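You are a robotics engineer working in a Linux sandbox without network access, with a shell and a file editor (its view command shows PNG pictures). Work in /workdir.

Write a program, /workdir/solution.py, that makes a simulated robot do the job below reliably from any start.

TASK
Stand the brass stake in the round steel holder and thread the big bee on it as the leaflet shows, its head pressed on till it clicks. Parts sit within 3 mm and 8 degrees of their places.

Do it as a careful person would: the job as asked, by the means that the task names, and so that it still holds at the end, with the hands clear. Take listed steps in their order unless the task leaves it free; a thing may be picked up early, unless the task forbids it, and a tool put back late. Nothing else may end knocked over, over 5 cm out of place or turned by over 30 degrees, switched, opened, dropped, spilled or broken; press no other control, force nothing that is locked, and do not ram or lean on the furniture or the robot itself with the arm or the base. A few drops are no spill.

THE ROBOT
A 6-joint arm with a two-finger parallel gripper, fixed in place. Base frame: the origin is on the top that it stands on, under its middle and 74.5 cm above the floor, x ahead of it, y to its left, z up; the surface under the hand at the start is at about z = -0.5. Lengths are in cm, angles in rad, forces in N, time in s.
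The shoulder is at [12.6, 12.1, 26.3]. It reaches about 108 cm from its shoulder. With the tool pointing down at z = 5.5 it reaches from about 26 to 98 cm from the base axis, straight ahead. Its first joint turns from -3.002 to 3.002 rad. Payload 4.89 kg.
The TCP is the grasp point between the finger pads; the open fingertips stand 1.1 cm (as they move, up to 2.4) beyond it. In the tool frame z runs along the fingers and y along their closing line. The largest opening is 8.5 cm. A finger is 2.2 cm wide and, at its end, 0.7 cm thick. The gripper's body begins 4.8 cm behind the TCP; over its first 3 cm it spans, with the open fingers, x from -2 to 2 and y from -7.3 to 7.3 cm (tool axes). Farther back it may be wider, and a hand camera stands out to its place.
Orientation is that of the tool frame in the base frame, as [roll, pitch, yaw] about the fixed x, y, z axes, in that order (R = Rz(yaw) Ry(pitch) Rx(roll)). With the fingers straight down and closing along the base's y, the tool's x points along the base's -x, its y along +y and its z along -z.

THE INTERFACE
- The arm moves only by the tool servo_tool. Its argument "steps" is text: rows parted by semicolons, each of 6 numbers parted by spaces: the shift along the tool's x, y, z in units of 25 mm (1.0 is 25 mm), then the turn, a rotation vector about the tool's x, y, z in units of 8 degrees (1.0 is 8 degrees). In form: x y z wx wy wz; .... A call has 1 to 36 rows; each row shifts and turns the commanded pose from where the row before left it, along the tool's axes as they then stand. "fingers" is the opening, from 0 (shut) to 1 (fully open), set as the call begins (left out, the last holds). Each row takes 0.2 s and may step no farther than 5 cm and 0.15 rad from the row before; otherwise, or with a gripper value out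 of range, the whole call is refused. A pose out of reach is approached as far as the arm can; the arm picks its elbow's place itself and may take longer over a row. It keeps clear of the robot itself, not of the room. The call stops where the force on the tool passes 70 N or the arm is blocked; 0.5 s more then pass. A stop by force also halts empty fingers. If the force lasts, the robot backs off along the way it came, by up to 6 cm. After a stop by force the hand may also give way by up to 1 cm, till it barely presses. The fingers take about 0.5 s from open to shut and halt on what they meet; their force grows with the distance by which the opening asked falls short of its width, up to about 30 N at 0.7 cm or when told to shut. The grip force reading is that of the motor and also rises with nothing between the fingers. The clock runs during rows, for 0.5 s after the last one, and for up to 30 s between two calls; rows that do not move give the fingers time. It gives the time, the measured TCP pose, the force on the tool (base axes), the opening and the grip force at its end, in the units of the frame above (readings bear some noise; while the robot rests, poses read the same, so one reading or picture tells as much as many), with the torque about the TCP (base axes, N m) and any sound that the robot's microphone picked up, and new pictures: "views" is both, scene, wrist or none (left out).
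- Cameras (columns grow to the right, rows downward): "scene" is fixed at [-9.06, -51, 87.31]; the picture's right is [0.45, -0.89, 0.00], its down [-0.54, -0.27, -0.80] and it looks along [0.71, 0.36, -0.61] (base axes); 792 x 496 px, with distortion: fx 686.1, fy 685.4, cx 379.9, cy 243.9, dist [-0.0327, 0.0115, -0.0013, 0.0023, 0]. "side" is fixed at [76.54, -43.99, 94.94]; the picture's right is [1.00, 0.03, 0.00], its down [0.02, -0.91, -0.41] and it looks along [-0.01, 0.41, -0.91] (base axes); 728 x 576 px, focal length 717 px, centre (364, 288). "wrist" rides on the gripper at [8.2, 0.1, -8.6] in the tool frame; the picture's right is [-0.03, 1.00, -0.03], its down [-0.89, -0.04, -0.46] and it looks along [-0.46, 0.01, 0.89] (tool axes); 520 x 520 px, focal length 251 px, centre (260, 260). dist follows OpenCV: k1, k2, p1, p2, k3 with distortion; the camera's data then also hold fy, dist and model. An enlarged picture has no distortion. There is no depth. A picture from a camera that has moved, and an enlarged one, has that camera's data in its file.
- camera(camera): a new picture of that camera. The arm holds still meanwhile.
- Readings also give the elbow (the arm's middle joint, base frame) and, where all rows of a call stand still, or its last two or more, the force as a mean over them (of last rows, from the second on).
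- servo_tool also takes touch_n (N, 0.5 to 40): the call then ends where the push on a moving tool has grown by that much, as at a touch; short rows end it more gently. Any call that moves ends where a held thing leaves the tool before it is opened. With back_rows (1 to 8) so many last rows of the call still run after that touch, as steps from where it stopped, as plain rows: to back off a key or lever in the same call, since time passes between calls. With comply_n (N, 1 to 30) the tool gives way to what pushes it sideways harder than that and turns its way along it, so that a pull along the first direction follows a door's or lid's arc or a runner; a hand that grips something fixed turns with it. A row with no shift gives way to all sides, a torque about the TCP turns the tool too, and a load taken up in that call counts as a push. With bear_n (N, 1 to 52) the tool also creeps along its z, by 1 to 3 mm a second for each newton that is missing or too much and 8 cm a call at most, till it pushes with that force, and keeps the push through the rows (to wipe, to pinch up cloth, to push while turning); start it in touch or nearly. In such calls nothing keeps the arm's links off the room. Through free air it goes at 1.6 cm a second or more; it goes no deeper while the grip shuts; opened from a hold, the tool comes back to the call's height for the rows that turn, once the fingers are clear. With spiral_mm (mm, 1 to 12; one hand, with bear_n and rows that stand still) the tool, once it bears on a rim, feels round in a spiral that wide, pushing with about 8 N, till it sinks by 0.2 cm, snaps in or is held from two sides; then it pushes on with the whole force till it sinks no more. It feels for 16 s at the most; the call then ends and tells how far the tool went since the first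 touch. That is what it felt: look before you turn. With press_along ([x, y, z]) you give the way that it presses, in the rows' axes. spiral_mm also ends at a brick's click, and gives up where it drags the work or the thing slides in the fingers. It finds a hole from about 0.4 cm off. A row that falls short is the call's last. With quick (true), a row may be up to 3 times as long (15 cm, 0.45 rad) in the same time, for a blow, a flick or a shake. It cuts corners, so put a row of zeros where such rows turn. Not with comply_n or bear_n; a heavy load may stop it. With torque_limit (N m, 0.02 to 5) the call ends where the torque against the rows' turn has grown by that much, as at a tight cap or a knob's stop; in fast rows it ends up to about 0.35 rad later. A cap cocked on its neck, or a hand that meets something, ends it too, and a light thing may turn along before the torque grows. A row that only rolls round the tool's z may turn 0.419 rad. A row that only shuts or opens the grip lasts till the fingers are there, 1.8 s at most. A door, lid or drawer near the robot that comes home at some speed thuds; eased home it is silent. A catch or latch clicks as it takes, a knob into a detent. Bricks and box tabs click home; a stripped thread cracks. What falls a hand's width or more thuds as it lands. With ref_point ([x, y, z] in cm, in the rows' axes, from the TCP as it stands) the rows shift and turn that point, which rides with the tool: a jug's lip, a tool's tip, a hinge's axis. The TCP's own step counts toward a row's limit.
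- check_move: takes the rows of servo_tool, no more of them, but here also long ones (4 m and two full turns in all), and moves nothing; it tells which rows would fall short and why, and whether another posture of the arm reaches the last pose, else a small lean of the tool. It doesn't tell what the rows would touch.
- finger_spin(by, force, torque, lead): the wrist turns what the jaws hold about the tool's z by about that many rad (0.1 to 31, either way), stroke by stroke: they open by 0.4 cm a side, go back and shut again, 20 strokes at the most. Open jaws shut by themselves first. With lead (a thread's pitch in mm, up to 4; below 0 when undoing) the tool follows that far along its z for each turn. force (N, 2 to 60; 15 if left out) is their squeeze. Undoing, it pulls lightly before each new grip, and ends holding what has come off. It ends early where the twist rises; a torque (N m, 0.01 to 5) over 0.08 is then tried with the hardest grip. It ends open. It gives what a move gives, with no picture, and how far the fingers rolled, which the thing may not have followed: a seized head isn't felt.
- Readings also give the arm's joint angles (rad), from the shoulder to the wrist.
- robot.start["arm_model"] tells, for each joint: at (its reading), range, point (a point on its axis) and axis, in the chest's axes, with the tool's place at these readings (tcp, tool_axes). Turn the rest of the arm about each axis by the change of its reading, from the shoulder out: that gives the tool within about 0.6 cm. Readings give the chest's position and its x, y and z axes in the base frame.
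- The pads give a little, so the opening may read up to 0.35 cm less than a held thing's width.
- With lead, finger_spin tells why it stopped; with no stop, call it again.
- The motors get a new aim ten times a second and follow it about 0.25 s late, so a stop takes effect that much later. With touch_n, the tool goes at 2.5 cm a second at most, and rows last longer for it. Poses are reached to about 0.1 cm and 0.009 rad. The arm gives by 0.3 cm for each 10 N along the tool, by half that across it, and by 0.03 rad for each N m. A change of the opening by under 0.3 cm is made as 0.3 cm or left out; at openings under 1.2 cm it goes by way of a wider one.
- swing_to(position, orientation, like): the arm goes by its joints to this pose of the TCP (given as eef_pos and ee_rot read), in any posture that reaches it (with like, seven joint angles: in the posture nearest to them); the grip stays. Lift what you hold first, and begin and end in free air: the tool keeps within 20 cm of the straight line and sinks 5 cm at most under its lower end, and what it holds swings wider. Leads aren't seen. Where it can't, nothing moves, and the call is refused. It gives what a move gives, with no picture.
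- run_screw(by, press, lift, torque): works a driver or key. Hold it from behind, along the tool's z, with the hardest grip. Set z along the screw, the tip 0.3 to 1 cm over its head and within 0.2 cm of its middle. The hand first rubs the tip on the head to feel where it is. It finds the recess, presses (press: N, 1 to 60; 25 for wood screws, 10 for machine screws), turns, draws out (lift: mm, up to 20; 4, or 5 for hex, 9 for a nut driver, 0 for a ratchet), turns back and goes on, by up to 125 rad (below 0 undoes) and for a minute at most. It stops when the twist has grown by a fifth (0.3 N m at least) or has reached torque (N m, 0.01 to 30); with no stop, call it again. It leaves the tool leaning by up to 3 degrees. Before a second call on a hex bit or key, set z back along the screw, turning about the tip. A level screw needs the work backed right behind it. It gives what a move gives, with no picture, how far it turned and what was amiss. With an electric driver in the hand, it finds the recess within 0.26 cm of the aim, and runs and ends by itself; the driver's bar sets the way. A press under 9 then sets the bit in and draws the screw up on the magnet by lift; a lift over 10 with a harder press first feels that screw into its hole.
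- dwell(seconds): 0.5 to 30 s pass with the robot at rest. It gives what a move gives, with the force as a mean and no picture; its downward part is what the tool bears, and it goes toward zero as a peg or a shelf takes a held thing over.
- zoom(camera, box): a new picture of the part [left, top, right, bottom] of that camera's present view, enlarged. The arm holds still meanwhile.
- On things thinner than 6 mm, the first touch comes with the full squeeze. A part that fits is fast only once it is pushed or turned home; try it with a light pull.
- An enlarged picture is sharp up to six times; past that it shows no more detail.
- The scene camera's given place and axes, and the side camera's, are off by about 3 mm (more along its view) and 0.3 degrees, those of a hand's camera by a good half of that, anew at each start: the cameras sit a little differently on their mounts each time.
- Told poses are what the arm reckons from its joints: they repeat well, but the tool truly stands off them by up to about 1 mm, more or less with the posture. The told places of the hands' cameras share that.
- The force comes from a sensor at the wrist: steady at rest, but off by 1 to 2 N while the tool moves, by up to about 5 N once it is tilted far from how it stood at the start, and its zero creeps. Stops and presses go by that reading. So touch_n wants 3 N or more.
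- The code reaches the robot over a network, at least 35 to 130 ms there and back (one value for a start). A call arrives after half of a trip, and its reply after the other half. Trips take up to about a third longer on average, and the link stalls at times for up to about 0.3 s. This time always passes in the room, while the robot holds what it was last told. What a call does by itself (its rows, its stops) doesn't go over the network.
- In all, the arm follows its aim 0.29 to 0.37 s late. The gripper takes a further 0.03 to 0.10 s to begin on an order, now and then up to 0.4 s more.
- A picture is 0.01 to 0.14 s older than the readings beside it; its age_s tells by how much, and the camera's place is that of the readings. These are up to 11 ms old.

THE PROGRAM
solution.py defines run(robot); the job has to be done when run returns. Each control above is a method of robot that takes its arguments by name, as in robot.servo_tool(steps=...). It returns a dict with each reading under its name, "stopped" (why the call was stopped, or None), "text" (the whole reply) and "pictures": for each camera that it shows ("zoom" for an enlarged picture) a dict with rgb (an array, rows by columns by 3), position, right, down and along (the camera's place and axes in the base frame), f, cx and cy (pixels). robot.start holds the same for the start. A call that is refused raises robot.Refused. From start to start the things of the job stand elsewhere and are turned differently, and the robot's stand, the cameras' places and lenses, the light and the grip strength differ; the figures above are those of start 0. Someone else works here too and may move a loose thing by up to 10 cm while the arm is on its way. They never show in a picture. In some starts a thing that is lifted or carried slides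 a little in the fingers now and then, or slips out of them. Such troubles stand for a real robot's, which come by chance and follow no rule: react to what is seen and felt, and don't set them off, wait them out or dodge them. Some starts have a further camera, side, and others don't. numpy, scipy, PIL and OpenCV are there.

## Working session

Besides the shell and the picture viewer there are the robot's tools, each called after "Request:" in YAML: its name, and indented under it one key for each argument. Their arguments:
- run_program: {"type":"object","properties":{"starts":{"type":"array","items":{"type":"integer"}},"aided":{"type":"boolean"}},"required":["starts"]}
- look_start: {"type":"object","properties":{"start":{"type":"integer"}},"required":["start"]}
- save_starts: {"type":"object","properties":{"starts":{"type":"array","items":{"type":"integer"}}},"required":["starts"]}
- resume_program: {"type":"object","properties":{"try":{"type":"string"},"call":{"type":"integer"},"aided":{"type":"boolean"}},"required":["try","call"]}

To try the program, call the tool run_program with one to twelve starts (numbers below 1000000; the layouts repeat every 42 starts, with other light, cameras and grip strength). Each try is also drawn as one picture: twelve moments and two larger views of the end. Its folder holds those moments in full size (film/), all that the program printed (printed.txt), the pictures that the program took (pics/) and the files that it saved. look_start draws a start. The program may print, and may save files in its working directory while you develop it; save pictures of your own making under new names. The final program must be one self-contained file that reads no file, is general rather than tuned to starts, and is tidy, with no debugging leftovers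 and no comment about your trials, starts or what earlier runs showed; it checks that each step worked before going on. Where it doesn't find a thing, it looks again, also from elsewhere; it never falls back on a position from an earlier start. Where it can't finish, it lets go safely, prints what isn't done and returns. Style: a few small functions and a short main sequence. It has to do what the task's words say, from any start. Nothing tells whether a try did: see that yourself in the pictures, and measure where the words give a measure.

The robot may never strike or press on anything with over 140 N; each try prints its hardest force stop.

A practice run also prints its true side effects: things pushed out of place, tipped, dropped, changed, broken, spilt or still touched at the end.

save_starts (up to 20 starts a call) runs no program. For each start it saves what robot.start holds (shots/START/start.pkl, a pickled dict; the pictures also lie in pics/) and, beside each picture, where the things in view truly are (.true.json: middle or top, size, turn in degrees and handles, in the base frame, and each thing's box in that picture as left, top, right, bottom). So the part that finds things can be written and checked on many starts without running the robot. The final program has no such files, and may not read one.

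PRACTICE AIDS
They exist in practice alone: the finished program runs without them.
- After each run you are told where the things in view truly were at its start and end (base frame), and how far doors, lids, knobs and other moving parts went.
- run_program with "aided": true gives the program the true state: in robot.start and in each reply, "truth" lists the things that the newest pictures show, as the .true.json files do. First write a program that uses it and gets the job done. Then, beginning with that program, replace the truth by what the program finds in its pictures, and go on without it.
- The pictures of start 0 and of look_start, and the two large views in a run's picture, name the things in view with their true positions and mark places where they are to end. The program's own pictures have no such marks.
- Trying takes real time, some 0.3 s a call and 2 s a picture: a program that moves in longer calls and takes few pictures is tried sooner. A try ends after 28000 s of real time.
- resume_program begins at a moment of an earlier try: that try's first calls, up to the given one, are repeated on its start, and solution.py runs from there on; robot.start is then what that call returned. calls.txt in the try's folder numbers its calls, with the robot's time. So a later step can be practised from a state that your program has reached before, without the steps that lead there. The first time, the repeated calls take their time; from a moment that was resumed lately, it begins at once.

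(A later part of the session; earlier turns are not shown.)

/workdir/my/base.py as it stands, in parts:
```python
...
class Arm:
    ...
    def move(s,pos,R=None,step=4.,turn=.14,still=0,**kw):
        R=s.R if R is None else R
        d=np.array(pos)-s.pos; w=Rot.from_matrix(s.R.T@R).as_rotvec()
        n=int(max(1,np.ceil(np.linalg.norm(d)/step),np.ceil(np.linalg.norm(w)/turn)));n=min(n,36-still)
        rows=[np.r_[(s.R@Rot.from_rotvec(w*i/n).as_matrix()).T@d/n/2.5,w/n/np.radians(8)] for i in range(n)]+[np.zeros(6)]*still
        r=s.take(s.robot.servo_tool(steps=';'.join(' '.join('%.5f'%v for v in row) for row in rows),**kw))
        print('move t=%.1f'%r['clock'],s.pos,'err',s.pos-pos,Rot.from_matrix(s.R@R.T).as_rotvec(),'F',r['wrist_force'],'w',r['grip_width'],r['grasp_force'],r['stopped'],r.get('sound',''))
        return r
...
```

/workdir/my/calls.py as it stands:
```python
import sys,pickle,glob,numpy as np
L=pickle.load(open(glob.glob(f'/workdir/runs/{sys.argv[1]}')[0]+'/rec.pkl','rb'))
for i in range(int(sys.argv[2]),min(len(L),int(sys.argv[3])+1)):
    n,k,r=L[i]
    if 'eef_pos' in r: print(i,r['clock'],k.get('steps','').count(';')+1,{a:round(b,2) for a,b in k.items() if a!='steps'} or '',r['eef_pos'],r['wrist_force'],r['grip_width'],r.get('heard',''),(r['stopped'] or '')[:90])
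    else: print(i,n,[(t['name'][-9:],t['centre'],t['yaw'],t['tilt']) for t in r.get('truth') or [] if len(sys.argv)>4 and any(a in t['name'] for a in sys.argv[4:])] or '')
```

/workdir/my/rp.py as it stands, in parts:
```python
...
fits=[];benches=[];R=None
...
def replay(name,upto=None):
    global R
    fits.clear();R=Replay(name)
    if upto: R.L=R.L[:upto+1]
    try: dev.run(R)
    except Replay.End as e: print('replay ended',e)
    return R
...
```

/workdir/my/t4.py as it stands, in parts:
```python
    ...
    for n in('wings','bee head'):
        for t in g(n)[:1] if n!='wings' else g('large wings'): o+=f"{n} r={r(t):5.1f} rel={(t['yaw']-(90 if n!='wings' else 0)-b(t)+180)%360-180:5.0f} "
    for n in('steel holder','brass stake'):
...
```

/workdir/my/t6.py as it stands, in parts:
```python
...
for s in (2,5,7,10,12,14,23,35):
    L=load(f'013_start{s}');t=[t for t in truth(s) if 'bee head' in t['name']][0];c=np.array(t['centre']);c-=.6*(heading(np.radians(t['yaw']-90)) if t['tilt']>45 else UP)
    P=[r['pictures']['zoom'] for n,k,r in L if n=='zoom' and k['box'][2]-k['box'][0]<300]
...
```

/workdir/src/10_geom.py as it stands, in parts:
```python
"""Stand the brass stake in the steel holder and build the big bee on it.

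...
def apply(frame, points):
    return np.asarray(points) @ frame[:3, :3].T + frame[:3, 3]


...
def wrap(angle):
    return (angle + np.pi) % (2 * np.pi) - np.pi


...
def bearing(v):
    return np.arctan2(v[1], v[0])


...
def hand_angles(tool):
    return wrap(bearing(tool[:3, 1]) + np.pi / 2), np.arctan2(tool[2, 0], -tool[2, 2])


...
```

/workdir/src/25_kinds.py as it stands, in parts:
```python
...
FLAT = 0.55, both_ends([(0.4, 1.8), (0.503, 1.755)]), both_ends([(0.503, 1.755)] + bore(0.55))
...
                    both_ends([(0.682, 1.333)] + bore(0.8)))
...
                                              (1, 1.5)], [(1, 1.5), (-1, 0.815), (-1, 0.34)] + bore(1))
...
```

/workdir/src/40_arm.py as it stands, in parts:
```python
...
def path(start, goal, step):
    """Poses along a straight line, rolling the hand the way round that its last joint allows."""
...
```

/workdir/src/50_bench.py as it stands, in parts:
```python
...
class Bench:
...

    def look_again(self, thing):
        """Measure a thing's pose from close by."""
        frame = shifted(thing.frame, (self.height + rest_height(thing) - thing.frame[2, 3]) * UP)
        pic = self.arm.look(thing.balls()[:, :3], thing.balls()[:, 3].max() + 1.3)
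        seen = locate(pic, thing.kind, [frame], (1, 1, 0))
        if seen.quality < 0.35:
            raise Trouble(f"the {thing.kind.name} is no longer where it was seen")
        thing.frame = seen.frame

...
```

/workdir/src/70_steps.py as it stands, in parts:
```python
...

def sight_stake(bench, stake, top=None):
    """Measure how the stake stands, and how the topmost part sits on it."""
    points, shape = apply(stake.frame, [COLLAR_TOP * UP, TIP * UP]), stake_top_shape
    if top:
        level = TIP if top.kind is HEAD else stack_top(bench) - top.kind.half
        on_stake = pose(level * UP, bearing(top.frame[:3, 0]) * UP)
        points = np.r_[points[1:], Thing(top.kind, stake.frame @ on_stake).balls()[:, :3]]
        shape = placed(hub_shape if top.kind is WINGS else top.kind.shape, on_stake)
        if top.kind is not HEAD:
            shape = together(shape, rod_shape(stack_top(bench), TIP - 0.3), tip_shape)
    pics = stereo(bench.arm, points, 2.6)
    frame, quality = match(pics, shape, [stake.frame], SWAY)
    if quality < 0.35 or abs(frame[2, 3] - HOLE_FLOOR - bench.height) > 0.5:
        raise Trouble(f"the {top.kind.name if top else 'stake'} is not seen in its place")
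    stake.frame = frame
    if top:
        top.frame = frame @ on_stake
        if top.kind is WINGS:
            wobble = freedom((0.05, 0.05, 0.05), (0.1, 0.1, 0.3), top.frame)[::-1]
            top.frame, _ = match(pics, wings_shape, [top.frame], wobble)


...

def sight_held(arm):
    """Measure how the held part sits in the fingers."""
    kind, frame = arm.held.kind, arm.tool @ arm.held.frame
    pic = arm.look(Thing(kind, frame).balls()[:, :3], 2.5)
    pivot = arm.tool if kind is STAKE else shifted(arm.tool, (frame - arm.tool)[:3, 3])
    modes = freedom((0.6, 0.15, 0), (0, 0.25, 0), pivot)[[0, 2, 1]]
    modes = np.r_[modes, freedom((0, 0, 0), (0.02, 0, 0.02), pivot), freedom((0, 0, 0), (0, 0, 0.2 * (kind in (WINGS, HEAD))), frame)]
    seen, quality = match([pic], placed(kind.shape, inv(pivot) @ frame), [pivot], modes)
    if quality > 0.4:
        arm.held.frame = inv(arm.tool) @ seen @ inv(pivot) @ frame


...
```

View /workdir/my/a.png

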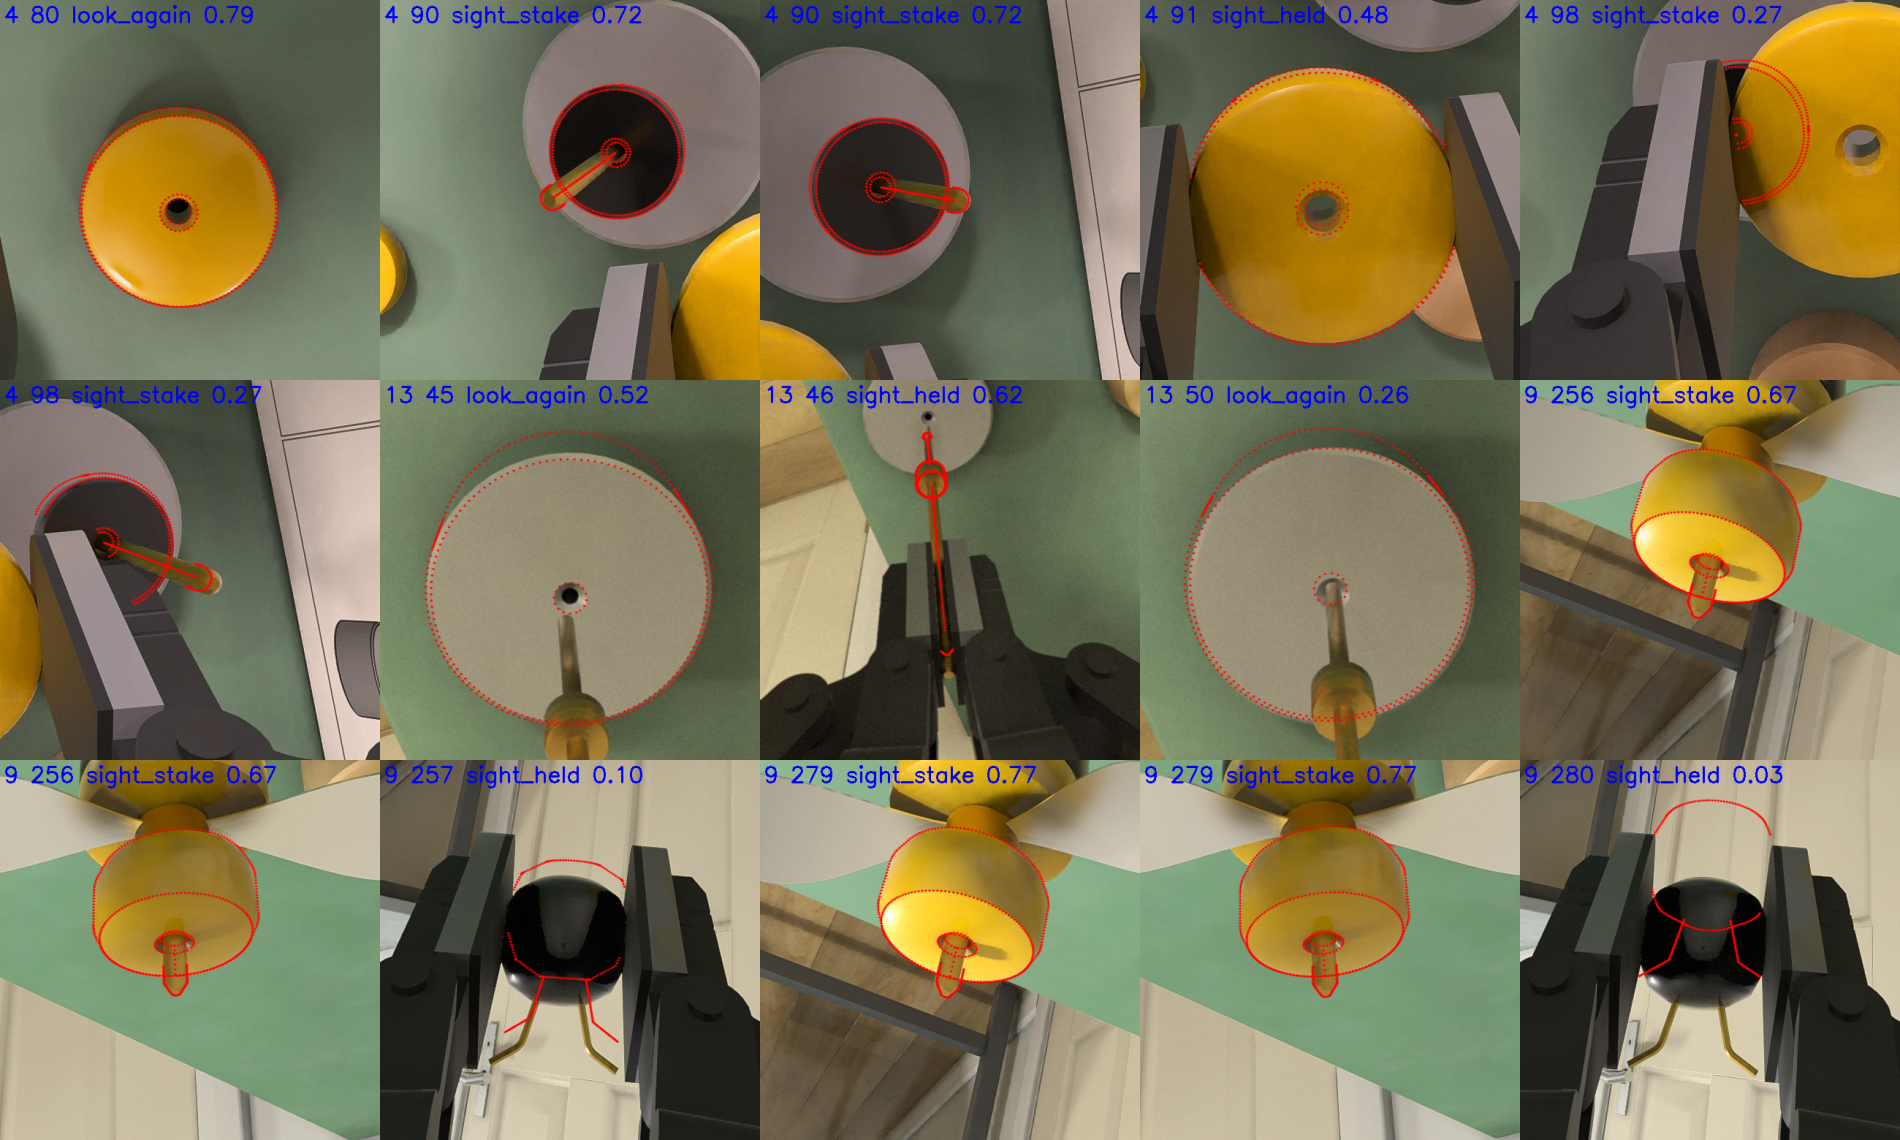

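```bash
cd /workdir/my && cat > err.py <<'E'
"""err.py RUN... : errors of estimates against the truth"""
import rp,dev
from rp import *
NAME={'stake':'brass stake','tail bead':'tapered tail','yellow flat bead':'flat bead','black flat bead':'flat bead','wings':'large wings','barrel bead':'barrel','head':'bee head','holder':'steel holder','stake rest':'stake rest'}
OFF={'stake':(0,0,8),'wings':(0,.85,.1),'head':(0,0,.62)}
ROWS=[];quiet='-q' in sys.argv
def cmp(tag,kind,F,extra=''):
    c=apply(F,OFF.get(kind.name,(0,0,0)));T=[t for t in rp.R.truth or [] if NAME[kind.name] in t['name']]
    if not T: return
    t=min(T,key=lambda t:norm(c-t['centre']));e=c-t['centre'];yaw=np.degrees(wrap(bearing(F[:3,0])-np.radians(t['yaw'])))
    ROWS.append((tag,kind.name,e,fits[-1]['q'],cur,rp.R.i))
    if not quiet: print(rp.R.i,tag,kind.name[:6],'%.2f %.2f %.2f'%tuple(e),'tilt %.0f/%d'%(np.degrees(np.arccos(np.clip(F[2,2],-1,1))),t['tilt']),'yaw %.0f(%+.0f)'%(t['yaw'],yaw) if kind.name in('wings','head') else '','q%.2f'%fits[-1]['q'],extra)
def wrapf(owner,name,after):
    f=getattr(owner,name)
    def g(*a,**k):
        pre=a[0].held.frame.copy() if name=='sight_held' else None
        r=f(*a,**k);after(pre,*a);return r
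    setattr(owner,name,g)
wrapf(dev.Bench,'look_again',lambda _,b,t,*a:cmp('look',t.kind,t.frame))
wrapf(dev,'sight_stake',lambda _,b,s,*top:(cmp('sight',s.kind,s.frame),top and top[0] and cmp('   top',top[0].kind,top[0].frame)))
wrapf(dev,'sight_held',lambda pre,a:cmp('held',a.held.kind,a.tool@a.held.frame,'lean %.0f moved %s %s grip %.0f'%(np.degrees(hand_angles(a.tool)[1]),(a.held.frame-pre)[:3,3].round(2),Rotation.from_matrix(a.held.frame[:3,:3]@pre[:3,:3].T).as_rotvec(degrees=True).round(),a.reply['grasp_force'])))
for a in sys.argv[1:]:
    if a[0]=='-':continue
    for d in sorted(glob.glob('/workdir/runs/'+a.split(':')[0])):
        cur=os.path.basename(d);print('==',cur);replay(cur,int(a.split(':')[1]) if ':' in a else None)
if quiet:
    for key in sorted({r[:2] for r in ROWS}):
        S=[r for r in ROWS if r[:2]==key];E=np.array([r[2] for r in S]);xy=norm(E[:,:2],axis=1);q=np.array([r[3] for r in S])
        print(*key,len(S),'xy rms %.2f max %.2f@%s:%d'%(np.sqrt((xy**2).mean()),xy.max(),S[xy.argmax()][4][9:],S[xy.argmax()][5]),'z %.2f+-%.2f'%(E[:,2].mean(),E[:,2].std()),'q %.2f min %.2f@%s:%d'%(q.mean(),q.min(),S[q.argmin()][4][9:],S[q.argmin()][5]))
E
python err.py 015_start4 015_start13 015_start8; python err.py 015_start9:240 015_start3 015_start6 | grep -E "==|head|wings"
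```

```text
== 015_start4
39 sight stake -0.05 -0.14 -0.02 tilt 2/2  q0.76 
46 look holder -0.06 -0.05 -0.01 tilt 0/0  q0.67 
47 held stake -0.04 -0.11 -0.06 tilt 3/0  q0.68 lean -0 moved [-0.3   0.1  -0.01] [-1. -2. -0.] grip 39
55 sight stake -0.02 -0.04 -0.06 tilt 2/2  q0.74 
58 look tail b 0.01 -0.02 -0.01 tilt 0/0  q0.78 
68 sight stake -0.03 -0.04 -0.04 tilt 2/2  q0.70 
69 held tail b -0.04 -0.02 -0.04 tilt 3/2  q0.73 lean 2 moved [-0.03 -0.01  0.  ] [0. 1. 0.] grip 44
77 sight stake 0.01 -0.12 -0.06 tilt 2/2  q0.71 
77    top tail b 0.01 -0.12 -0.06 tilt 2/2  q0.71 
80 look yellow -0.06 -0.02 -0.06 tilt 0/0  q0.79 
90 sight stake 0.02 -0.14 -0.08 tilt 2/2  q0.72 
90    top tail b 0.02 -0.14 -0.08 tilt 2/2  q0.72 
91 held yellow -0.05 -0.10 0.00 tilt 7/2  q0.48 lean 21 moved [0.04 0.06 0.  ] [ 0. -8. -0.] grip 44
the tail bead is not seen in its place
== 015_start13
38 sight stake 0.06 -0.11 0.12 tilt 3/2  q0.76 
45 look holder -0.06 -0.15 0.12 tilt 0/0  q0.52 
46 held stake -0.14 -0.08 0.10 tilt 4/0  q0.62 lean -0 moved [-0.49 -0.07 -0.04] [ 0. -4.  0.] grip 23
the holder is no longer where it was seen
== 015_start8
39 sight stake 0.03 -0.01 0.19 tilt 2/2  q0.85 
46 look holder 0.03 0.09 0.19 tilt 0/0  q0.71 
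47 held stake -0.09 0.03 0.24 tilt 3/0  q0.74 lean 10 moved [-0.25 -0.01 -0.14] [ 0. -3.  0.] grip 20
55 sight stake 0.07 0.03 0.15 tilt 2/2  q0.77 
58 look tail b 0.11 0.02 0.19 tilt 0/0  q0.78 
68 sight stake 0.06 0.01 0.18 tilt 2/2  q0.83 
69 held tail b 0.06 -0.03 0.16 tilt 2/2  q0.75 lean -18 moved [ 0.04 -0.01 -0.  ] [-0. -1.  0.] grip 23
77 sight stake 0.03 -0.01 0.22 tilt 2/2  q0.75 
77    top tail b 0.03 -0.01 0.22 tilt 2/2  q0.75 
80 look yellow 0.02 -0.01 0.14 tilt 0/0  q0.94 
90 sight stake 0.04 -0.02 0.18 tilt 2/2  q0.82 
90    top tail b 0.04 -0.02 0.18 tilt 2/2  q0.82 
91 held yellow 0.03 0.03 0.14 tilt 2/2  q0.94 lean 2 moved [-0.01  0.05  0.  ] [-0. -0. -0.] grip 23
99 sight stake 0.08 -0.02 0.17 tilt 2/2  q0.75 
99    top yellow 0.03 0.06 0.12 tilt 2/2  q0.75 
102 look black  0.04 0.03 0.14 tilt 0/0  q0.80 
112 sight stake 0.08 -0.02 0.13 tilt 2/2  q0.80 
112    top yellow 0.03 0.06 0.08 tilt 2/2  q0.80 
113 held black  0.03 -0.06 0.19 tilt 2/2  q0.82 lean 1 moved [ 0.05  0.04 -0.  ] [ 0.  1. -0.] grip 24
121 sight stake 0.15 0.05 0.17 tilt 2/2  q0.72 
121    top black  0.02 0.02 0.12 tilt 2/2  q0.72 
124 look yellow 0.04 0.02 0.14 tilt 0/0  q0.94 
134 sight stake 0.15 0.08 0.15 tilt 2/2  q0.72 
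134    top black  0.01 0.04 0.10 tilt 2/2  q0.72 
135 held yellow 0.07 -0.00 0.14 tilt 3/3  q0.86 lean 11 moved [0.   0.05 0.  ] [-1.  1. -0.] grip 23
143 sight stake 0.18 0.02 0.15 tilt 1/2  q0.79 
143    top yellow 0.06 0.08 0.09 tilt 1/2  q0.79 
146 look wings 0.04 0.04 0.12 tilt 0/0 yaw -90(-0) q0.80 
156 sight stake 0.10 0.02 0.18 tilt 2/2  q0.62 
156    top yellow 0.02 0.07 0.13 tilt 2/2  q0.62 
157 held wings 0.01 0.01 0.18 tilt 1/1 yaw 25(+1) q0.79 lean 1 moved [-0.01  0.06 -0.  ] [ 1. -2.  4.] grip 24
165 sight stake 0.06 -0.02 0.12 tilt 2/2  q0.77 
165    top wings 0.01 0.06 0.09 tilt 3/2 yaw 30(-0) q0.77 
168 look barrel 0.06 0.03 0.19 tilt 0/0  q0.96 
178 sight stake 0.11 -0.04 0.08 tilt 2/2  q0.73 
178    top wings 0.03 0.05 0.06 tilt 3/2 yaw 30(-0) q0.73 
179 held barrel 0.01 0.02 0.20 tilt 3/2  q0.84 lean 2 moved [ 0.07 -0.09  0.  ] [-0.  1.  0.] grip 24
187 sight stake 0.12 0.03 0.19 tilt 2/2  q0.79 
187    top barrel 0.04 -0.02 0.14 tilt 2/2  q0.79 
190 look head 0.03 0.05 0.19 tilt 90/90 yaw -41(+1) q0.78 
200 sight stake 0.11 0.02 0.20 tilt 2/2  q0.57 
200    top barrel 0.01 -0.04 0.16 tilt 2/2  q0.57 
201 held head -0.05 0.10 0.09 tilt 3/2 yaw 11(+16) q0.72 lean -49 moved [-0.01 -0.02  0.  ] [ 3. -0.  1.] grip 24
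219 sight stake 0.09 0.04 0.14 tilt 2/2  q0.53 
219    top head 0.03 0.05 0.05 tilt 2/2 yaw 13(+17) q0.53 
== 015_start9
142 look wings 0.05 -0.11 0.06 tilt 0/0 yaw -115(-0) q0.77 
153 held wings 0.03 0.02 0.08 tilt 3/3 yaw 34(-1) q0.69 lean 0 moved [ 0.05  0.04 -0.  ] [ 1. -3.  6.] grip 25
161    top wings 0.07 0.05 0.01 tilt 3/2 yaw 40(-1) q0.68 
206    top wings 0.09 0.01 0.06 tilt 3/2 yaw 40(-1) q0.70 
218 look head 0.00 -0.01 0.03 tilt 90/90 yaw -52(+0) q0.79 
229 held head -0.04 -0.00 -0.08 tilt 5/2 yaw 30(+8) q0.87 lean -39 moved [0.04 0.08 0.  ] [1. 4. 1.] grip 24
== 015_start3
147 look wings 0.05 0.01 -0.01 tilt 0/0 yaw -3(-1) q0.76 
158 held wings 0.06 0.11 0.02 tilt 1/3 yaw 40(+0) q0.64 lean 0 moved [-0.06 -0.   -0.  ] [ 2.  0. -0.] grip 35
166    top wings -0.00 0.02 0.06 tilt 3/2 yaw 40(+0) q0.65 
179    top wings 0.02 0.03 -0.01 tilt 3/2 yaw 40(+0) q0.73 
191 look head -0.07 -0.02 -0.03 tilt 90/90 yaw 154(+1) q0.83 
202 held head 0.03 -0.02 -0.00 tilt 3/3 yaw 31(+9) q0.86 lean -48 moved [0. 0. 0.] [0. 1. 0.] grip 35
219    top head 0.04 -0.03 -0.06 tilt 2/2 yaw 31(+9) q0.61 
== 015_start6
233 look wings -0.01 0.08 -0.07 tilt 0/0 yaw -14(+0) q0.86 
244 held wings -0.02 0.02 -0.02 tilt 2/2 yaw 10(-0) q0.73 lean -1 moved [-0.04 -0.07  0.  ] [ 1. -0.  0.] grip 33
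252    top wings -0.06 0.00 0.02 tilt 2/2 yaw 6(+0) q0.68 
265    top wings -0.05 0.02 0.02 tilt 2/2 yaw 6(+0) q0.66 
277 look head 0.06 0.12 -0.00 tilt 90/90 yaw -53(+0) q0.78 
288 held head 0.11 -0.26 -0.18 tilt 3/2 yaw 5(-1) q0.66 lean -40 moved [-0.15 -0.07  0.  ] [2. 3. 2.] grip 32
306    top head 0.06 -0.22 -0.32 tilt 3/5 yaw 7(-0) q0.36 
```

```bash
cd /workdir/my && for a in "9 241 252" "3 195 220" "6 283 307" "8 196 220"; do set -- $a; echo == $1; python calls.py 015_start$1 $2 $3 'bee head' | awk '{$2="";print}' | cut -c1-90; done
```

```text
== 9
241  2 [70.38, 6.85, 17.5] [-1.1, 0.9, 14.3] 2.41
242  2 [70.37, 6.85, 17.35] [-1.5, 1.4, 14.3] 2.37
243  2 [70.38, 6.86, 17.32] [-1.7, 1.1, 16.5] 2.37
244  2 [70.39, 6.87, 17.31] [-1.6, 1.2, 19.3] 2.37
245  2 [70.44, 6.93, 17.29] [-1.6, 1.1, 23.4] 2.37
246  2 [70.41, 6.92, 17.28] [-1.6, 1.0, 25.3] 2.37
247  2 [70.45, 6.93, 17.24] [-1.7, 1.0, 27.2] 2.37
248  2 [70.45, 6.93, 17.19] [-1.7, 1.2, 30.4] 2.37
249  2 [70.46, 6.95, 17.15] [-1.9, 1.2, 32.8] 2.41
250  2 [70.48, 6.99, 17.12] [-2.1, 1.5, 34.8] 2.41
251  2 [70.44, 6.94, 17.14] [-1.5, 1.7, 21.7] 2.41
252  2 [70.32, 6.53, 19.2] [-1.7, 0.6, -1.6] 2.37
== 3
195  5 [53.59, 24.4, 5.91] [1.3, 0.1, -1.2] 2.42
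196  8 [53.56, 24.4, 31.03] [1.8, -0.1, -0.9] 2.42
197  23 [60.6, 1.67, 20.2] [0.6, -0.6, -2.7] 2.42
198  3 [64.25, 3.43, 23.18] [0.3, -1.4, -2.9] 2.42
199  [('bee head', [65.0, 2.2, 22.5], 31.0, 3)]
200  3 [57.3, -0.44, 23.24] [0.3, -0.9, -2.6] 2.42
201  [('bee head', [58.0, -1.7, 22.5], 31.0, 3)]
202  [('bee head', [58.0, -1.7, 22.5], 31.0, 3)]
203  4 [60.61, 1.69, 19.12] [0.1, -1.5, -2.8] 2.42
204  2 {'touch_n': 4} [60.6, 1.84, 18.28] [0.1, -0.8, -3.9] 2.42 stopped in row 2: the for
205  2 [60.6, 1.84, 18.24] [0.3, -0.8, -2.2] 2.42
206  2 [60.6, 1.85, 18.23] [0.7, -1.0, -0.1] 2.42
207  2 [60.6, 1.85, 18.19] [0.5, -1.3, 4.4] 2.42
208  2 [60.61, 1.86, 18.02] [0.4, -0.8, 3.1] 2.42
209  2 [60.61, 1.88, 17.87] [0.5, -0.7, 3.1] 2.42 snap
210  2 [60.59, 1.82, 17.72] [0.5, -1.1, 3.5] 2.42
211  2 [60.62, 1.84, 17.69] [0.2, -1.2, 6.0] 2.42
212  2 [60.56, 1.95, 17.66] [0.6, -1.3, 8.0] 2.42
213  2 [60.54, 1.91, 17.67] [0.5, -1.0, 1.9] 2.42
214  2 {'fingers': 0.46} [60.53, 1.93, 17.68] [0.3, -0.8, -3.1] 3.86
215  2 [60.64, 1.66, 20.5] [0.5, -1.4, -2.5] 3.86
216  3 [64.28, 3.49, 23.46] [-0.1, -1.8, -2.6] 3.86
217  [('bee head', [61.3, 0.6, 17.0], 31.0, 2)]
218  4 [57.34, -0.55, 23.51] [0.8, -1.7, -2.5] 3.86
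219  [('bee head', [61.3, 0.6, 17.0], 31.0, 2)]
220  5 [57.3, -0.59, 30.98] [0.5, -1.4, -3.2] 3.86
== 6
283  20 [74.49, 30.53, 19.59] [0.4, -0.8, -1.7] 2.35
284  3 [78.45, 30.99, 22.58] [0.6, -0.7, -1.8] 2.35
285  [('bee head', [78.8, 29.8, 22.0], 5.0, 2)]
286  4 [70.69, 28.75, 22.45] [1.1, -0.6, -1.9] 2.35
287  [('bee head', [71.0, 27.6, 21.9], 5.0, 2)]
288  [('bee head', [71.0, 27.6, 21.9], 5.0, 2)]
289  4 [74.33, 30.69, 18.33] [1.6, -0.8, -1.4] 2.35
290  2 {'touch_n': 4} [74.48, 30.63, 17.53] [1.0, -0.8, -2.8] 2.35 stopped in row 2: the f
291  2 [74.48, 30.68, 17.43] [0.7, -0.7, -2.0] 2.35
292  2 [74.5, 30.72, 17.42] [0.3, -0.7, 2.4] 2.35
293  2 [74.53, 30.77, 17.42] [0.4, -0.7, 3.7] 2.35
294  2 [74.51, 30.76, 17.39] [0.3, -0.8, 5.6] 2.35
295  2 [74.59, 30.69, 17.3] [0.7, -0.8, 8.5] 2.35
296  2 [74.57, 30.63, 16.83] [0.9, -0.7, 1.7] 2.35 snap
297  2 [74.58, 30.67, 16.83] [0.6, -0.6, 5.1] 2.35
298  2 [74.59, 30.74, 16.8] [0.6, -0.7, 7.1] 2.35
299  2 [74.58, 30.75, 16.77] [0.5, -0.3, 10.6] 2.35
300  2 [74.57, 30.68, 16.81] [0.6, -0.2, 5.4] 2.35
301  2 {'fingers': 0.45} [74.57, 30.69, 16.82] [1.1, -0.7, -1.3] 3.89
302  2 [74.32, 30.65, 19.58] [0.6, -1.0, -2.5] 3.89
303  3 [78.11, 31.44, 22.69] [0.9, -1.1, -2.0] 3.89
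304  [('bee head', [74.9, 29.6, 16.6], 7.0, 5)]
305  3 [70.61, 28.89, 22.44] [1.2, -0.7, -2.1] 3.89
306  [('bee head', [74.9, 29.6, 16.6], 7.0, 5)]
307  5 [70.57, 28.83, 31.02] [1.3, -1.0, -2.4] 3.89
== 8
196  19 [80.56, 30.01, 20.01] [-1.9, -0.7, -1.7] 2.35
197  3 [84.4, 31.32, 22.81] [-1.6, -0.9, -1.0] 2.35
198  [('bee head', [84.9, 29.9, 22.1], 11.0, 2)]
199  3 [77.02, 28.45, 23.16] [-1.5, -1.0, -1.3] 2.35
200  [('bee head', [77.6, 27.0, 22.4], 11.0, 2)]
201  [('bee head', [77.6, 27.0, 22.4], 11.0, 2)]
202  4 [80.39, 29.91, 18.98] [-1.6, -0.7, -0.9] 2.35
203  2 {'touch_n': 4} [80.38, 29.91, 18.34] [-1.9, -0.4, -1.4] 2.35 stopped in row 2: the 
204  2 [80.4, 29.94, 18.29] [-1.9, -1.1, 0.7] 2.35
205  2 [80.39, 29.96, 18.2] [-1.8, -0.8, 2.1] 2.35
206  2 [80.39, 29.97, 18.06] [-2.4, -1.2, 4.0] 2.35
207  2 [80.38, 29.97, 17.99] [-2.4, -0.7, 5.7] 2.35
208  2 [80.38, 29.96, 17.94] [-2.4, -1.3, 6.7] 2.35
209  2 [80.36, 30.01, 17.65] [-2.6, -1.0, 4.7] 2.35 snap
210  2 [80.37, 29.98, 17.46] [-2.2, -0.8, 4.4] 2.35
211  2 [80.43, 29.96, 17.43] [-2.8, -0.7, 7.5] 2.35
212  2 [80.38, 29.96, 17.4] [-2.4, -0.8, 9.6] 2.35
213  2 [80.39, 30.01, 17.41] [-2.7, -0.9, 6.7] 2.35
214  2 {'fingers': 0.45} [80.32, 30.01, 17.42] [-1.5, -0.8, -1.3] 3.87
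215  2 [80.44, 29.83, 20.21] [-1.9, -0.7, -1.3] 3.87
216  3 [84.21, 31.28, 23.18] [-1.8, -1.0, -1.2] 3.87
217  [('bee head', [80.8, 28.6, 16.7], 13.0, 2)]
218  3 [76.98, 27.99, 23.24] [-1.3, -1.2, -1.7] 3.87
219  [('bee head', [80.8, 28.6, 16.7], 13.0, 2)]
220  5 [77.0, 28.0, 30.99] [-1.4, -0.8, -1.3] 3.87
```

```bash
cd /workdir && wc -l src/*.py && cat src/10_geom.py src/20_shapes.py src/25_kinds.py src/30_match.py
```

```text
   81 src/10_geom.py
  103 src/20_shapes.py
   53 src/25_kinds.py
   94 src/30_match.py
  143 src/40_arm.py
   99 src/45_finding.py
  111 src/50_bench.py
   58 src/60_plan.py
  184 src/70_steps.py
  926 total
"""Stand the brass stake in the steel holder and build the big bee on it.

Lengths are in cm, angles in rad; poses are 4x4 matrices in the base frame.
"""
import itertools
from dataclasses import dataclass

import cv2
import numpy as np
from numpy.linalg import inv, norm
from scipy import ndimage
from scipy.spatial.distance import cdist
from scipy.spatial.transform import Rotation

UP = np.array([0.0, 0.0, 1.0])


class Trouble(Exception):
    """A step did not work out."""


# ---------------------------------------------------------------- geometry

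def pose(position=(0, 0, 0), turn=(0, 0, 0)):
    out = np.eye(4)
    out[:3, :3] = Rotation.from_rotvec(turn).as_matrix()
    out[:3, 3] = position
    return out


def apply(frame, points):
    return np.asarray(points) @ frame[:3, :3].T + frame[:3, 3]


def shifted(frame, by):
    return pose(by) @ frame


def unit(v):
    return v / np.maximum(norm(v, axis=-1, keepdims=True), 1e-9)


def wrap(angle):
    return (angle + np.pi) % (2 * np.pi) - np.pi


def heading(angle):
    return np.array([np.cos(angle), np.sin(angle), 0.0])


def bearing(v):
    return np.arctan2(v[1], v[0])


def hand_pose(position, azimuth, lean):
    """Tool pose with a level closing line, the camera side facing `azimuth` and raised by `lean`."""
    return pose(position, azimuth * UP) @ pose(turn=(np.pi, 0, 0)) @ pose(turn=(0, lean, 0))


def hand_angles(tool):
    return wrap(bearing(tool[:3, 1]) + np.pi / 2), np.arctan2(tool[2, 0], -tool[2, 2])


def fingertip(opening):
    """How far the fingertips stand beyond the TCP."""
    return np.sqrt(5.715 ** 2 - (opening / 2 - 0.6) ** 2) - 3.28


def project(pic, points):
    """Pixel of each point; points behind the camera land far outside the picture."""
    d = np.asarray(points) - pic["position"]
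    depth = np.maximum(d @ pic["along"], 1e-3)
    return np.stack([pic["cx"] + pic["f"] * (d @ pic["right"]) / depth,
                     pic["cy"] + pic["f"] * (d @ pic["down"]) / depth], -1)


def sample(image, pixels):
    """Image values at a 2-D array of pixels, zero outside the image."""
    return cv2.remap(image, np.clip(pixels, -9, 9999).astype(np.float32), None, cv2.INTER_LINEAR)


# ---------------------------------------------------------------- shapes
# A shape maps the camera's place in the shape's frame to its outline: rows of a point, the
# tangent there and a half width (0 for an edge, the radius for a wire).

def polyline(corners, spacing=0.08, radius=0.0):
    corners = np.asarray(corners, float)
    sides = np.diff(corners, axis=0)
    ends = np.r_[0, np.cumsum(norm(sides, axis=1))]
    at = np.arange(spacing / 2, ends[-1], spacing)
    i = np.searchsorted(ends, at) - 1
    return np.c_[corners[i] + unit(sides[i]) * (at - ends[i])[:, None], unit(sides[i]), np.full(len(i), radius)]


def circle(z, radius):
    a = np.linspace(0, 2 * np.pi, 73)
    return np.stack([radius * np.cos(a), radius * np.sin(a), np.full(73, z)], 1)


def silhouette(profile, eye, spacing):
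    """Outline of a convex turned body given as (height, radius) pairs."""
    points = np.concatenate([circle(z, r) for z, r in profile])
    rays = (points - eye) @ np.linalg.svd((points.mean(0) - eye)[None])[2].T
    hull = cv2.convexHull((1e3 * rays[:, 1:] / rays[:, :1]).astype(np.float32), returnPoints=False)[:, 0]
    return polyline(points[np.r_[hull, hull[0]]], spacing)


def turned(profile, rims=()):
    """Shape of a turned body: its silhouette and the rims on the end that faces the camera."""
    spacing = max(r for _, r in profile) / 22

    def shape(eye):
        seen = [polyline(circle(z, r), spacing) for z, r in rims if (eye[2] - z) * np.sign(z) > 1]
        return np.concatenate([silhouette(profile, eye, spacing)] + seen)
    return shape


def both_ends(half):
    return [(-z, r) for z, r in half[::-1]] + half


def bore(z, mouth=0.34, radius=0.237):
    return [(z, mouth), (z - mouth + radius, radius)]


def placed(shape, frame):
    def moved(eye):
        outline = shape(apply(inv(frame), eye))
        return np.c_[apply(frame, outline[:, :3]), outline[:, 3:6] @ frame[:3, :3].T, outline[:, 6]]
    return moved


def together(*shapes):
    return lambda eye: np.concatenate([shape(eye) for shape in shapes])


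def unhidden(outline, eye, radius):
    """Drop what lies behind a ball of this radius round the origin."""
    rays = unit(outline[:, :3] - eye)
    behind = (outline[:, :3] * rays).sum(1) > 0
    return outline[~behind | (norm(np.cross(rays, eye), axis=1) > radius)]


FEELERS = np.concatenate([polyline([(0.42 * side, 0, 1.14), (0.61 * side, 0, 1.89), (1.1 * side, 0, 2.19)], 0.025, 0.055)
                          for side in (1, -1)])
EYES = np.concatenate([apply(pose(turn=a * UP) @ pose(turn=(1.35, 0, 0)), circle(1.21, 0.165)[:-1:6])
                       for a in (0.39, -0.39)])
ball_shape = turned([(1.2 * np.sin(a), 1.22 * np.cos(a)) for a in np.linspace(-1.3, 1.3, 9)])
skull_shape = turned([(-1.02, 0.59), (-0.76, 1.03), (-0.33, 1.2), (0.33, 1.2), (0.87, 0.97), (1.15, 0.48)])


def head_shape(eye):
    return np.concatenate([skull_shape(eye), unhidden(FEELERS, eye, 1.15)])


hub_shape = turned(both_ends([(0.49, 0.7), (0.52, 0.67)]), both_ends([(0.52, 0.67), (0.52, 0.29)]))


def wings_shape(eye):
    x = np.array([0.9, 1.93, 2.93, 3.69, 4.43, 4.92, 5.25, 5.44, 4.93, 4.34, 3.57, 2.75, 1.93, 0.9])
    y = np.array([-0.07, -0.27, -0.47, -0.54, -0.34, 0.12, 0.69, 1.38, 1.91, 2.26, 2.39, 2.09, 1.44, 0.58])
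    blade = np.c_[x, y, 0.202 * x + 0.058 * y - 0.49]
    return np.concatenate([hub_shape(eye)] + [unhidden(polyline(blade * [side, 1, 1], 0.07), eye, 0.8)
                                              for side in (1, -1)])


def point_shape(eye):
    """A pointed end of the stake, up to z = 0."""
    outline = silhouette([(-1.0, 0.2), (-0.23, 0.2), (0.0, 0.077)], eye, 0.025)
    return outline[outline[:, 2] > -0.6]


def rod_shape(low, high):
    return lambda eye: polyline([low * UP, high * UP], 0.1, 0.2)


def pads_shape(opening):
    """Straight edges of the finger pads in the tool frame."""
    y, z = opening / 2, fingertip(opening)
    edges = np.array([[(0.7, y, z), (-0.7, y, z)], [(-1.1, y, z - 0.4), (-1.1, y, z - 3.2)],
                      [(1.1, y + 0.66, z - 0.4), (1.1, y + 0.66, z - 3.5)]])
    return lambda eye: np.concatenate([polyline(e * [1, side, 1], 0.04) for e in edges for side in (1, -1)])


# ---------------------------------------------------------------- the things of the job

@dataclass(eq=False)
class Kind:
    name: str
    warm: bool  # yellow, brass or wood rather than black or grey
    radius: float
    half: float  # from its origin down to its underside
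    shape: object
    balls: list  # (x, y, z, radius) that enclose it


@dataclass(eq=False)
class Thing:
    kind: Kind
    frame: np.ndarray
    quality: float = 1.0

    def lies(self):
        return abs(self.frame[2, 2]) < 0.7

    def balls(self):
        balls = np.array(self.kind.balls)
        return np.c_[apply(self.frame, balls[:, :3]), balls[:, 3]]


def round_kind(name, warm, half, profile, rims):
    radius = max(r for _, r in profile)
    return Kind(name, warm, radius, half, turned(profile, rims), [(0, 0, 0, np.hypot(radius, 0.8 * half))])


FLAT = 0.55, both_ends([(0.4, 1.8), (0.503, 1.755)]), both_ends([(0.503, 1.755)] + bore(0.55))
YELLOW = round_kind("yellow flat bead", True, *FLAT)
BLACK = round_kind("black flat bead", False, *FLAT)
BARREL = round_kind("barrel bead", True, 0.8, both_ends([(0.405, 1.45), (0.682, 1.333)]),
                    both_ends([(0.682, 1.333)] + bore(0.8)))
TAIL = round_kind("tail bead", False, 1.0, [(-1, 0.815), (-0.51, 1.24), (-0.11, 1.47), (0.19, 1.566), (0.9, 1.6),
                                              (1, 1.5)], [(1, 1.5), (-1, 0.815), (-1, 0.34)] + bore(1))
NUT = round_kind("thumb nut", True, 0.7, both_ends([(0.7, 1.4)]), [(0.7, 0.45)])
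REST = round_kind("stake rest", True, 1.5, both_ends([(1.5, 2.8)]), [(1.5, 2.8)])
HOLDER = round_kind("holder", False, 1.7, [(-1.7, 3.8), (1.55, 3.8), (1.7, 3.65)], [(1.7, 3.65), (1.7, 0.43)])
WINGS = Kind("wings", False, 0.7, 0.53, wings_shape,
             [(0, 0, 0, 0.9), (2, 0.5, 0, 1.1), (-2, 0.5, 0, 1.1), (3.9, 1, 0.3, 1.6), (-3.9, 1, 0.3, 1.6)])
HEAD = Kind("head", False, 1.2, 1.03, head_shape, [(0, 0, 0, 1.3), (0.8, 0, 1.9, 0.5), (-0.8, 0, 1.9, 0.5)])
TIP, COLLAR_TOP, HOLE_FLOOR = 16.0, 7.0, 0.6  # above the stake's foot; the holes' floor above the table
collar_shape = placed(turned(both_ends([(0.54, 0.6), (0.58, 0.56)]), [(0.58, 0.56)]), pose(6.4 * UP))
tip_shape = placed(point_shape, pose(TIP * UP))
stake_top_shape = together(collar_shape, rod_shape(COLLAR_TOP + 0.2, TIP - 0.6), tip_shape)
STAKE = Kind("stake", True, 0.2, 0.0,
             together(stake_top_shape, rod_shape(0.6, 4.6), placed(point_shape, pose(turn=(np.pi, 0, 0)))),
             [(0, 0, z, 0.9) for z in np.arange(0.5, TIP, 1.5)])


# ---------------------------------------------------------------- outline matching

def edge_strength(pic, blur, pixels, normals, widths):
    """Height of the colour step across an outline, and what is left of it beyond the step along it."""
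    if blur not in pic:
        smooth = cv2.GaussianBlur(pic["rgb"].astype(np.float32), (0, 0), blur)
        pic[blur] = [cv2.Sobel(smooth, cv2.CV_32F, dx, 1 - dx, scale=0.31 * blur) for dx in (1, 0)]
    flank = normals * (np.maximum(widths, blur) * (widths > 0))[:, None]
    nx, ny = normals.T[:, :, None].astype(np.float32)
    (ax, ay), (bx, by) = ([sample(g, pixels + side) for g in pic[blur]] for side in (flank, -flank))
    product = ((ax * nx + ay * ny) * (bx * nx + by * ny)).sum(-1)
    across = np.sqrt(np.maximum(np.where(widths > 0, -product, product), 0))
    along = np.sqrt(abs(((ax * ny - ay * nx) * (bx * ny - by * nx)).sum(-1)))
    return across, np.maximum(across - 2 * along - 2, 0)


def seen_outline(pic, shape, frame):
    """A shape's outline as far as it is in the picture: points, pixels, normals and half widths."""
    outline = shape(apply(inv(frame), pic["position"]))
    points = apply(frame, outline[:, :3])
    pixels = project(pic, points)
    along = unit(project(pic, apply(frame, outline[:, :3] + 0.01 * outline[:, 3:6])) - pixels)
    widths = outline[:, 6] * pic["f"] / ((points - pic["position"]) @ pic["along"])
    keep = ((pixels > 3) & (pixels < np.array(pic["rgb"].shape[1::-1]) - 4)).all(1)
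    if "fingers" in pic:
        keep &= sample(pic["fingers"], pixels[None])[0] == 0
    return points[keep], pixels[keep], along[keep, ::-1] * [1, -1], widths[keep]


def flow(frame, modes, points):
    """Motion of the points under each mode (a shift and a turn about the frame's origin)."""
    return modes[:, None, :3] + np.cross(modes[:, None, 3:], points - frame[:3, 3])


def nudged(frame, twist):
    return shifted(pose(turn=twist[3:]) @ shifted(frame, -frame[:3, 3]), frame[:3, 3] + twist[:3])


def coarse_match(pic, shape, frame, modes):
    """Best placing of the outline on a grid over the first two modes, and its score."""
    points, pixels, normals, widths = (v[::2] for v in seen_outline(pic, shape, frame))
    if len(points) < 10:
        return frame, 0.0
    motion = flow(frame, modes[:2], points)
    spans = norm(project(pic, points + motion) - pixels, axis=-1).max(1)
    axes = [np.linspace(-1, 1, 2 * min(int(s / 3) + 1, 35) + 1) for s in spans]
    grid = np.stack(np.meshgrid(*axes), -1).reshape(-1, 2)
    _, clean = edge_strength(pic, 3.0, project(pic, points + np.tensordot(grid, motion, 1)), normals, widths)
    score = (clean / (clean + 15)).mean(1)
    return nudged(frame, grid[score.argmax()] @ modes[:2]), score.max()


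def edge_offsets(pic, shape, frame, modes, reach):
    """Per outline point: the distance to the likeliest edge, its change per mode, and its weight."""
    points, pixels, normals, widths = seen_outline(pic, shape, frame)
    if len(points) == 0:
        return np.zeros(1), np.zeros((1, len(modes))), np.zeros(1)
    steps = np.linspace(-reach, reach, 41)
    across, clean = edge_strength(pic, 1.2, pixels + steps[:, None, None] * normals, normals, widths)
    peaks = (across == ndimage.maximum_filter1d(across, 5, axis=0, mode="constant", cval=1e9))
    trust = peaks * clean / (clean + 15)
    best = (trust * np.exp(-(steps[:, None] / reach) ** 2)).argmax(0)
    slopes = ((project(pic, points + 0.01 * flow(frame, modes, points)) - pixels) * normals).sum(-1).T / 0.01
    return steps[best], slopes, trust[best, np.arange(len(best))]


def refine(pics, shape, frame, modes):
    """Pull the outline onto the edges; gives the pose and the share of the outline that found one."""
    moved = np.zeros(len(modes))
    for reach in (9, 7, 5, 4, 3, 3):
        found = [edge_offsets(pic, shape, frame, modes, reach) for pic in pics]
        offset, slopes, trust = (np.concatenate(v) for v in zip(*found))
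        step = np.zeros(len(modes))
        for _ in range(5):
            weight = 0.3 * trust / (1 + ((offset - slopes @ step) / (0.3 * reach)) ** 2) ** 2
            step = np.linalg.solve((slopes.T * weight) @ slopes + np.eye(len(modes)),
                                   (slopes.T * weight) @ offset - moved)
        moved += step
        frame = nudged(frame, step @ modes)
    return frame, np.mean((abs(offset - slopes @ step) < 1.5) & (trust > 0.25))


def match(pics, shape, guesses, modes):
    """Fit a shape to the pictures, from the best of some guessed poses."""
    frame, _ = max((coarse_match(pics[0], shape, g, modes) for g in guesses), key=lambda m: m[1])
    return refine(pics, shape, frame, modes)


def freedom(shifts, turns=(0, 0, 0), axes=np.eye(4)):
    """Modes of a fit: how far it may shift along and turn about each of the axes."""
    modes = np.kron(np.eye(2), axes[:3, :3].T) * np.r_[shifts, turns][:, None]
    return modes[modes.any(1)]
```

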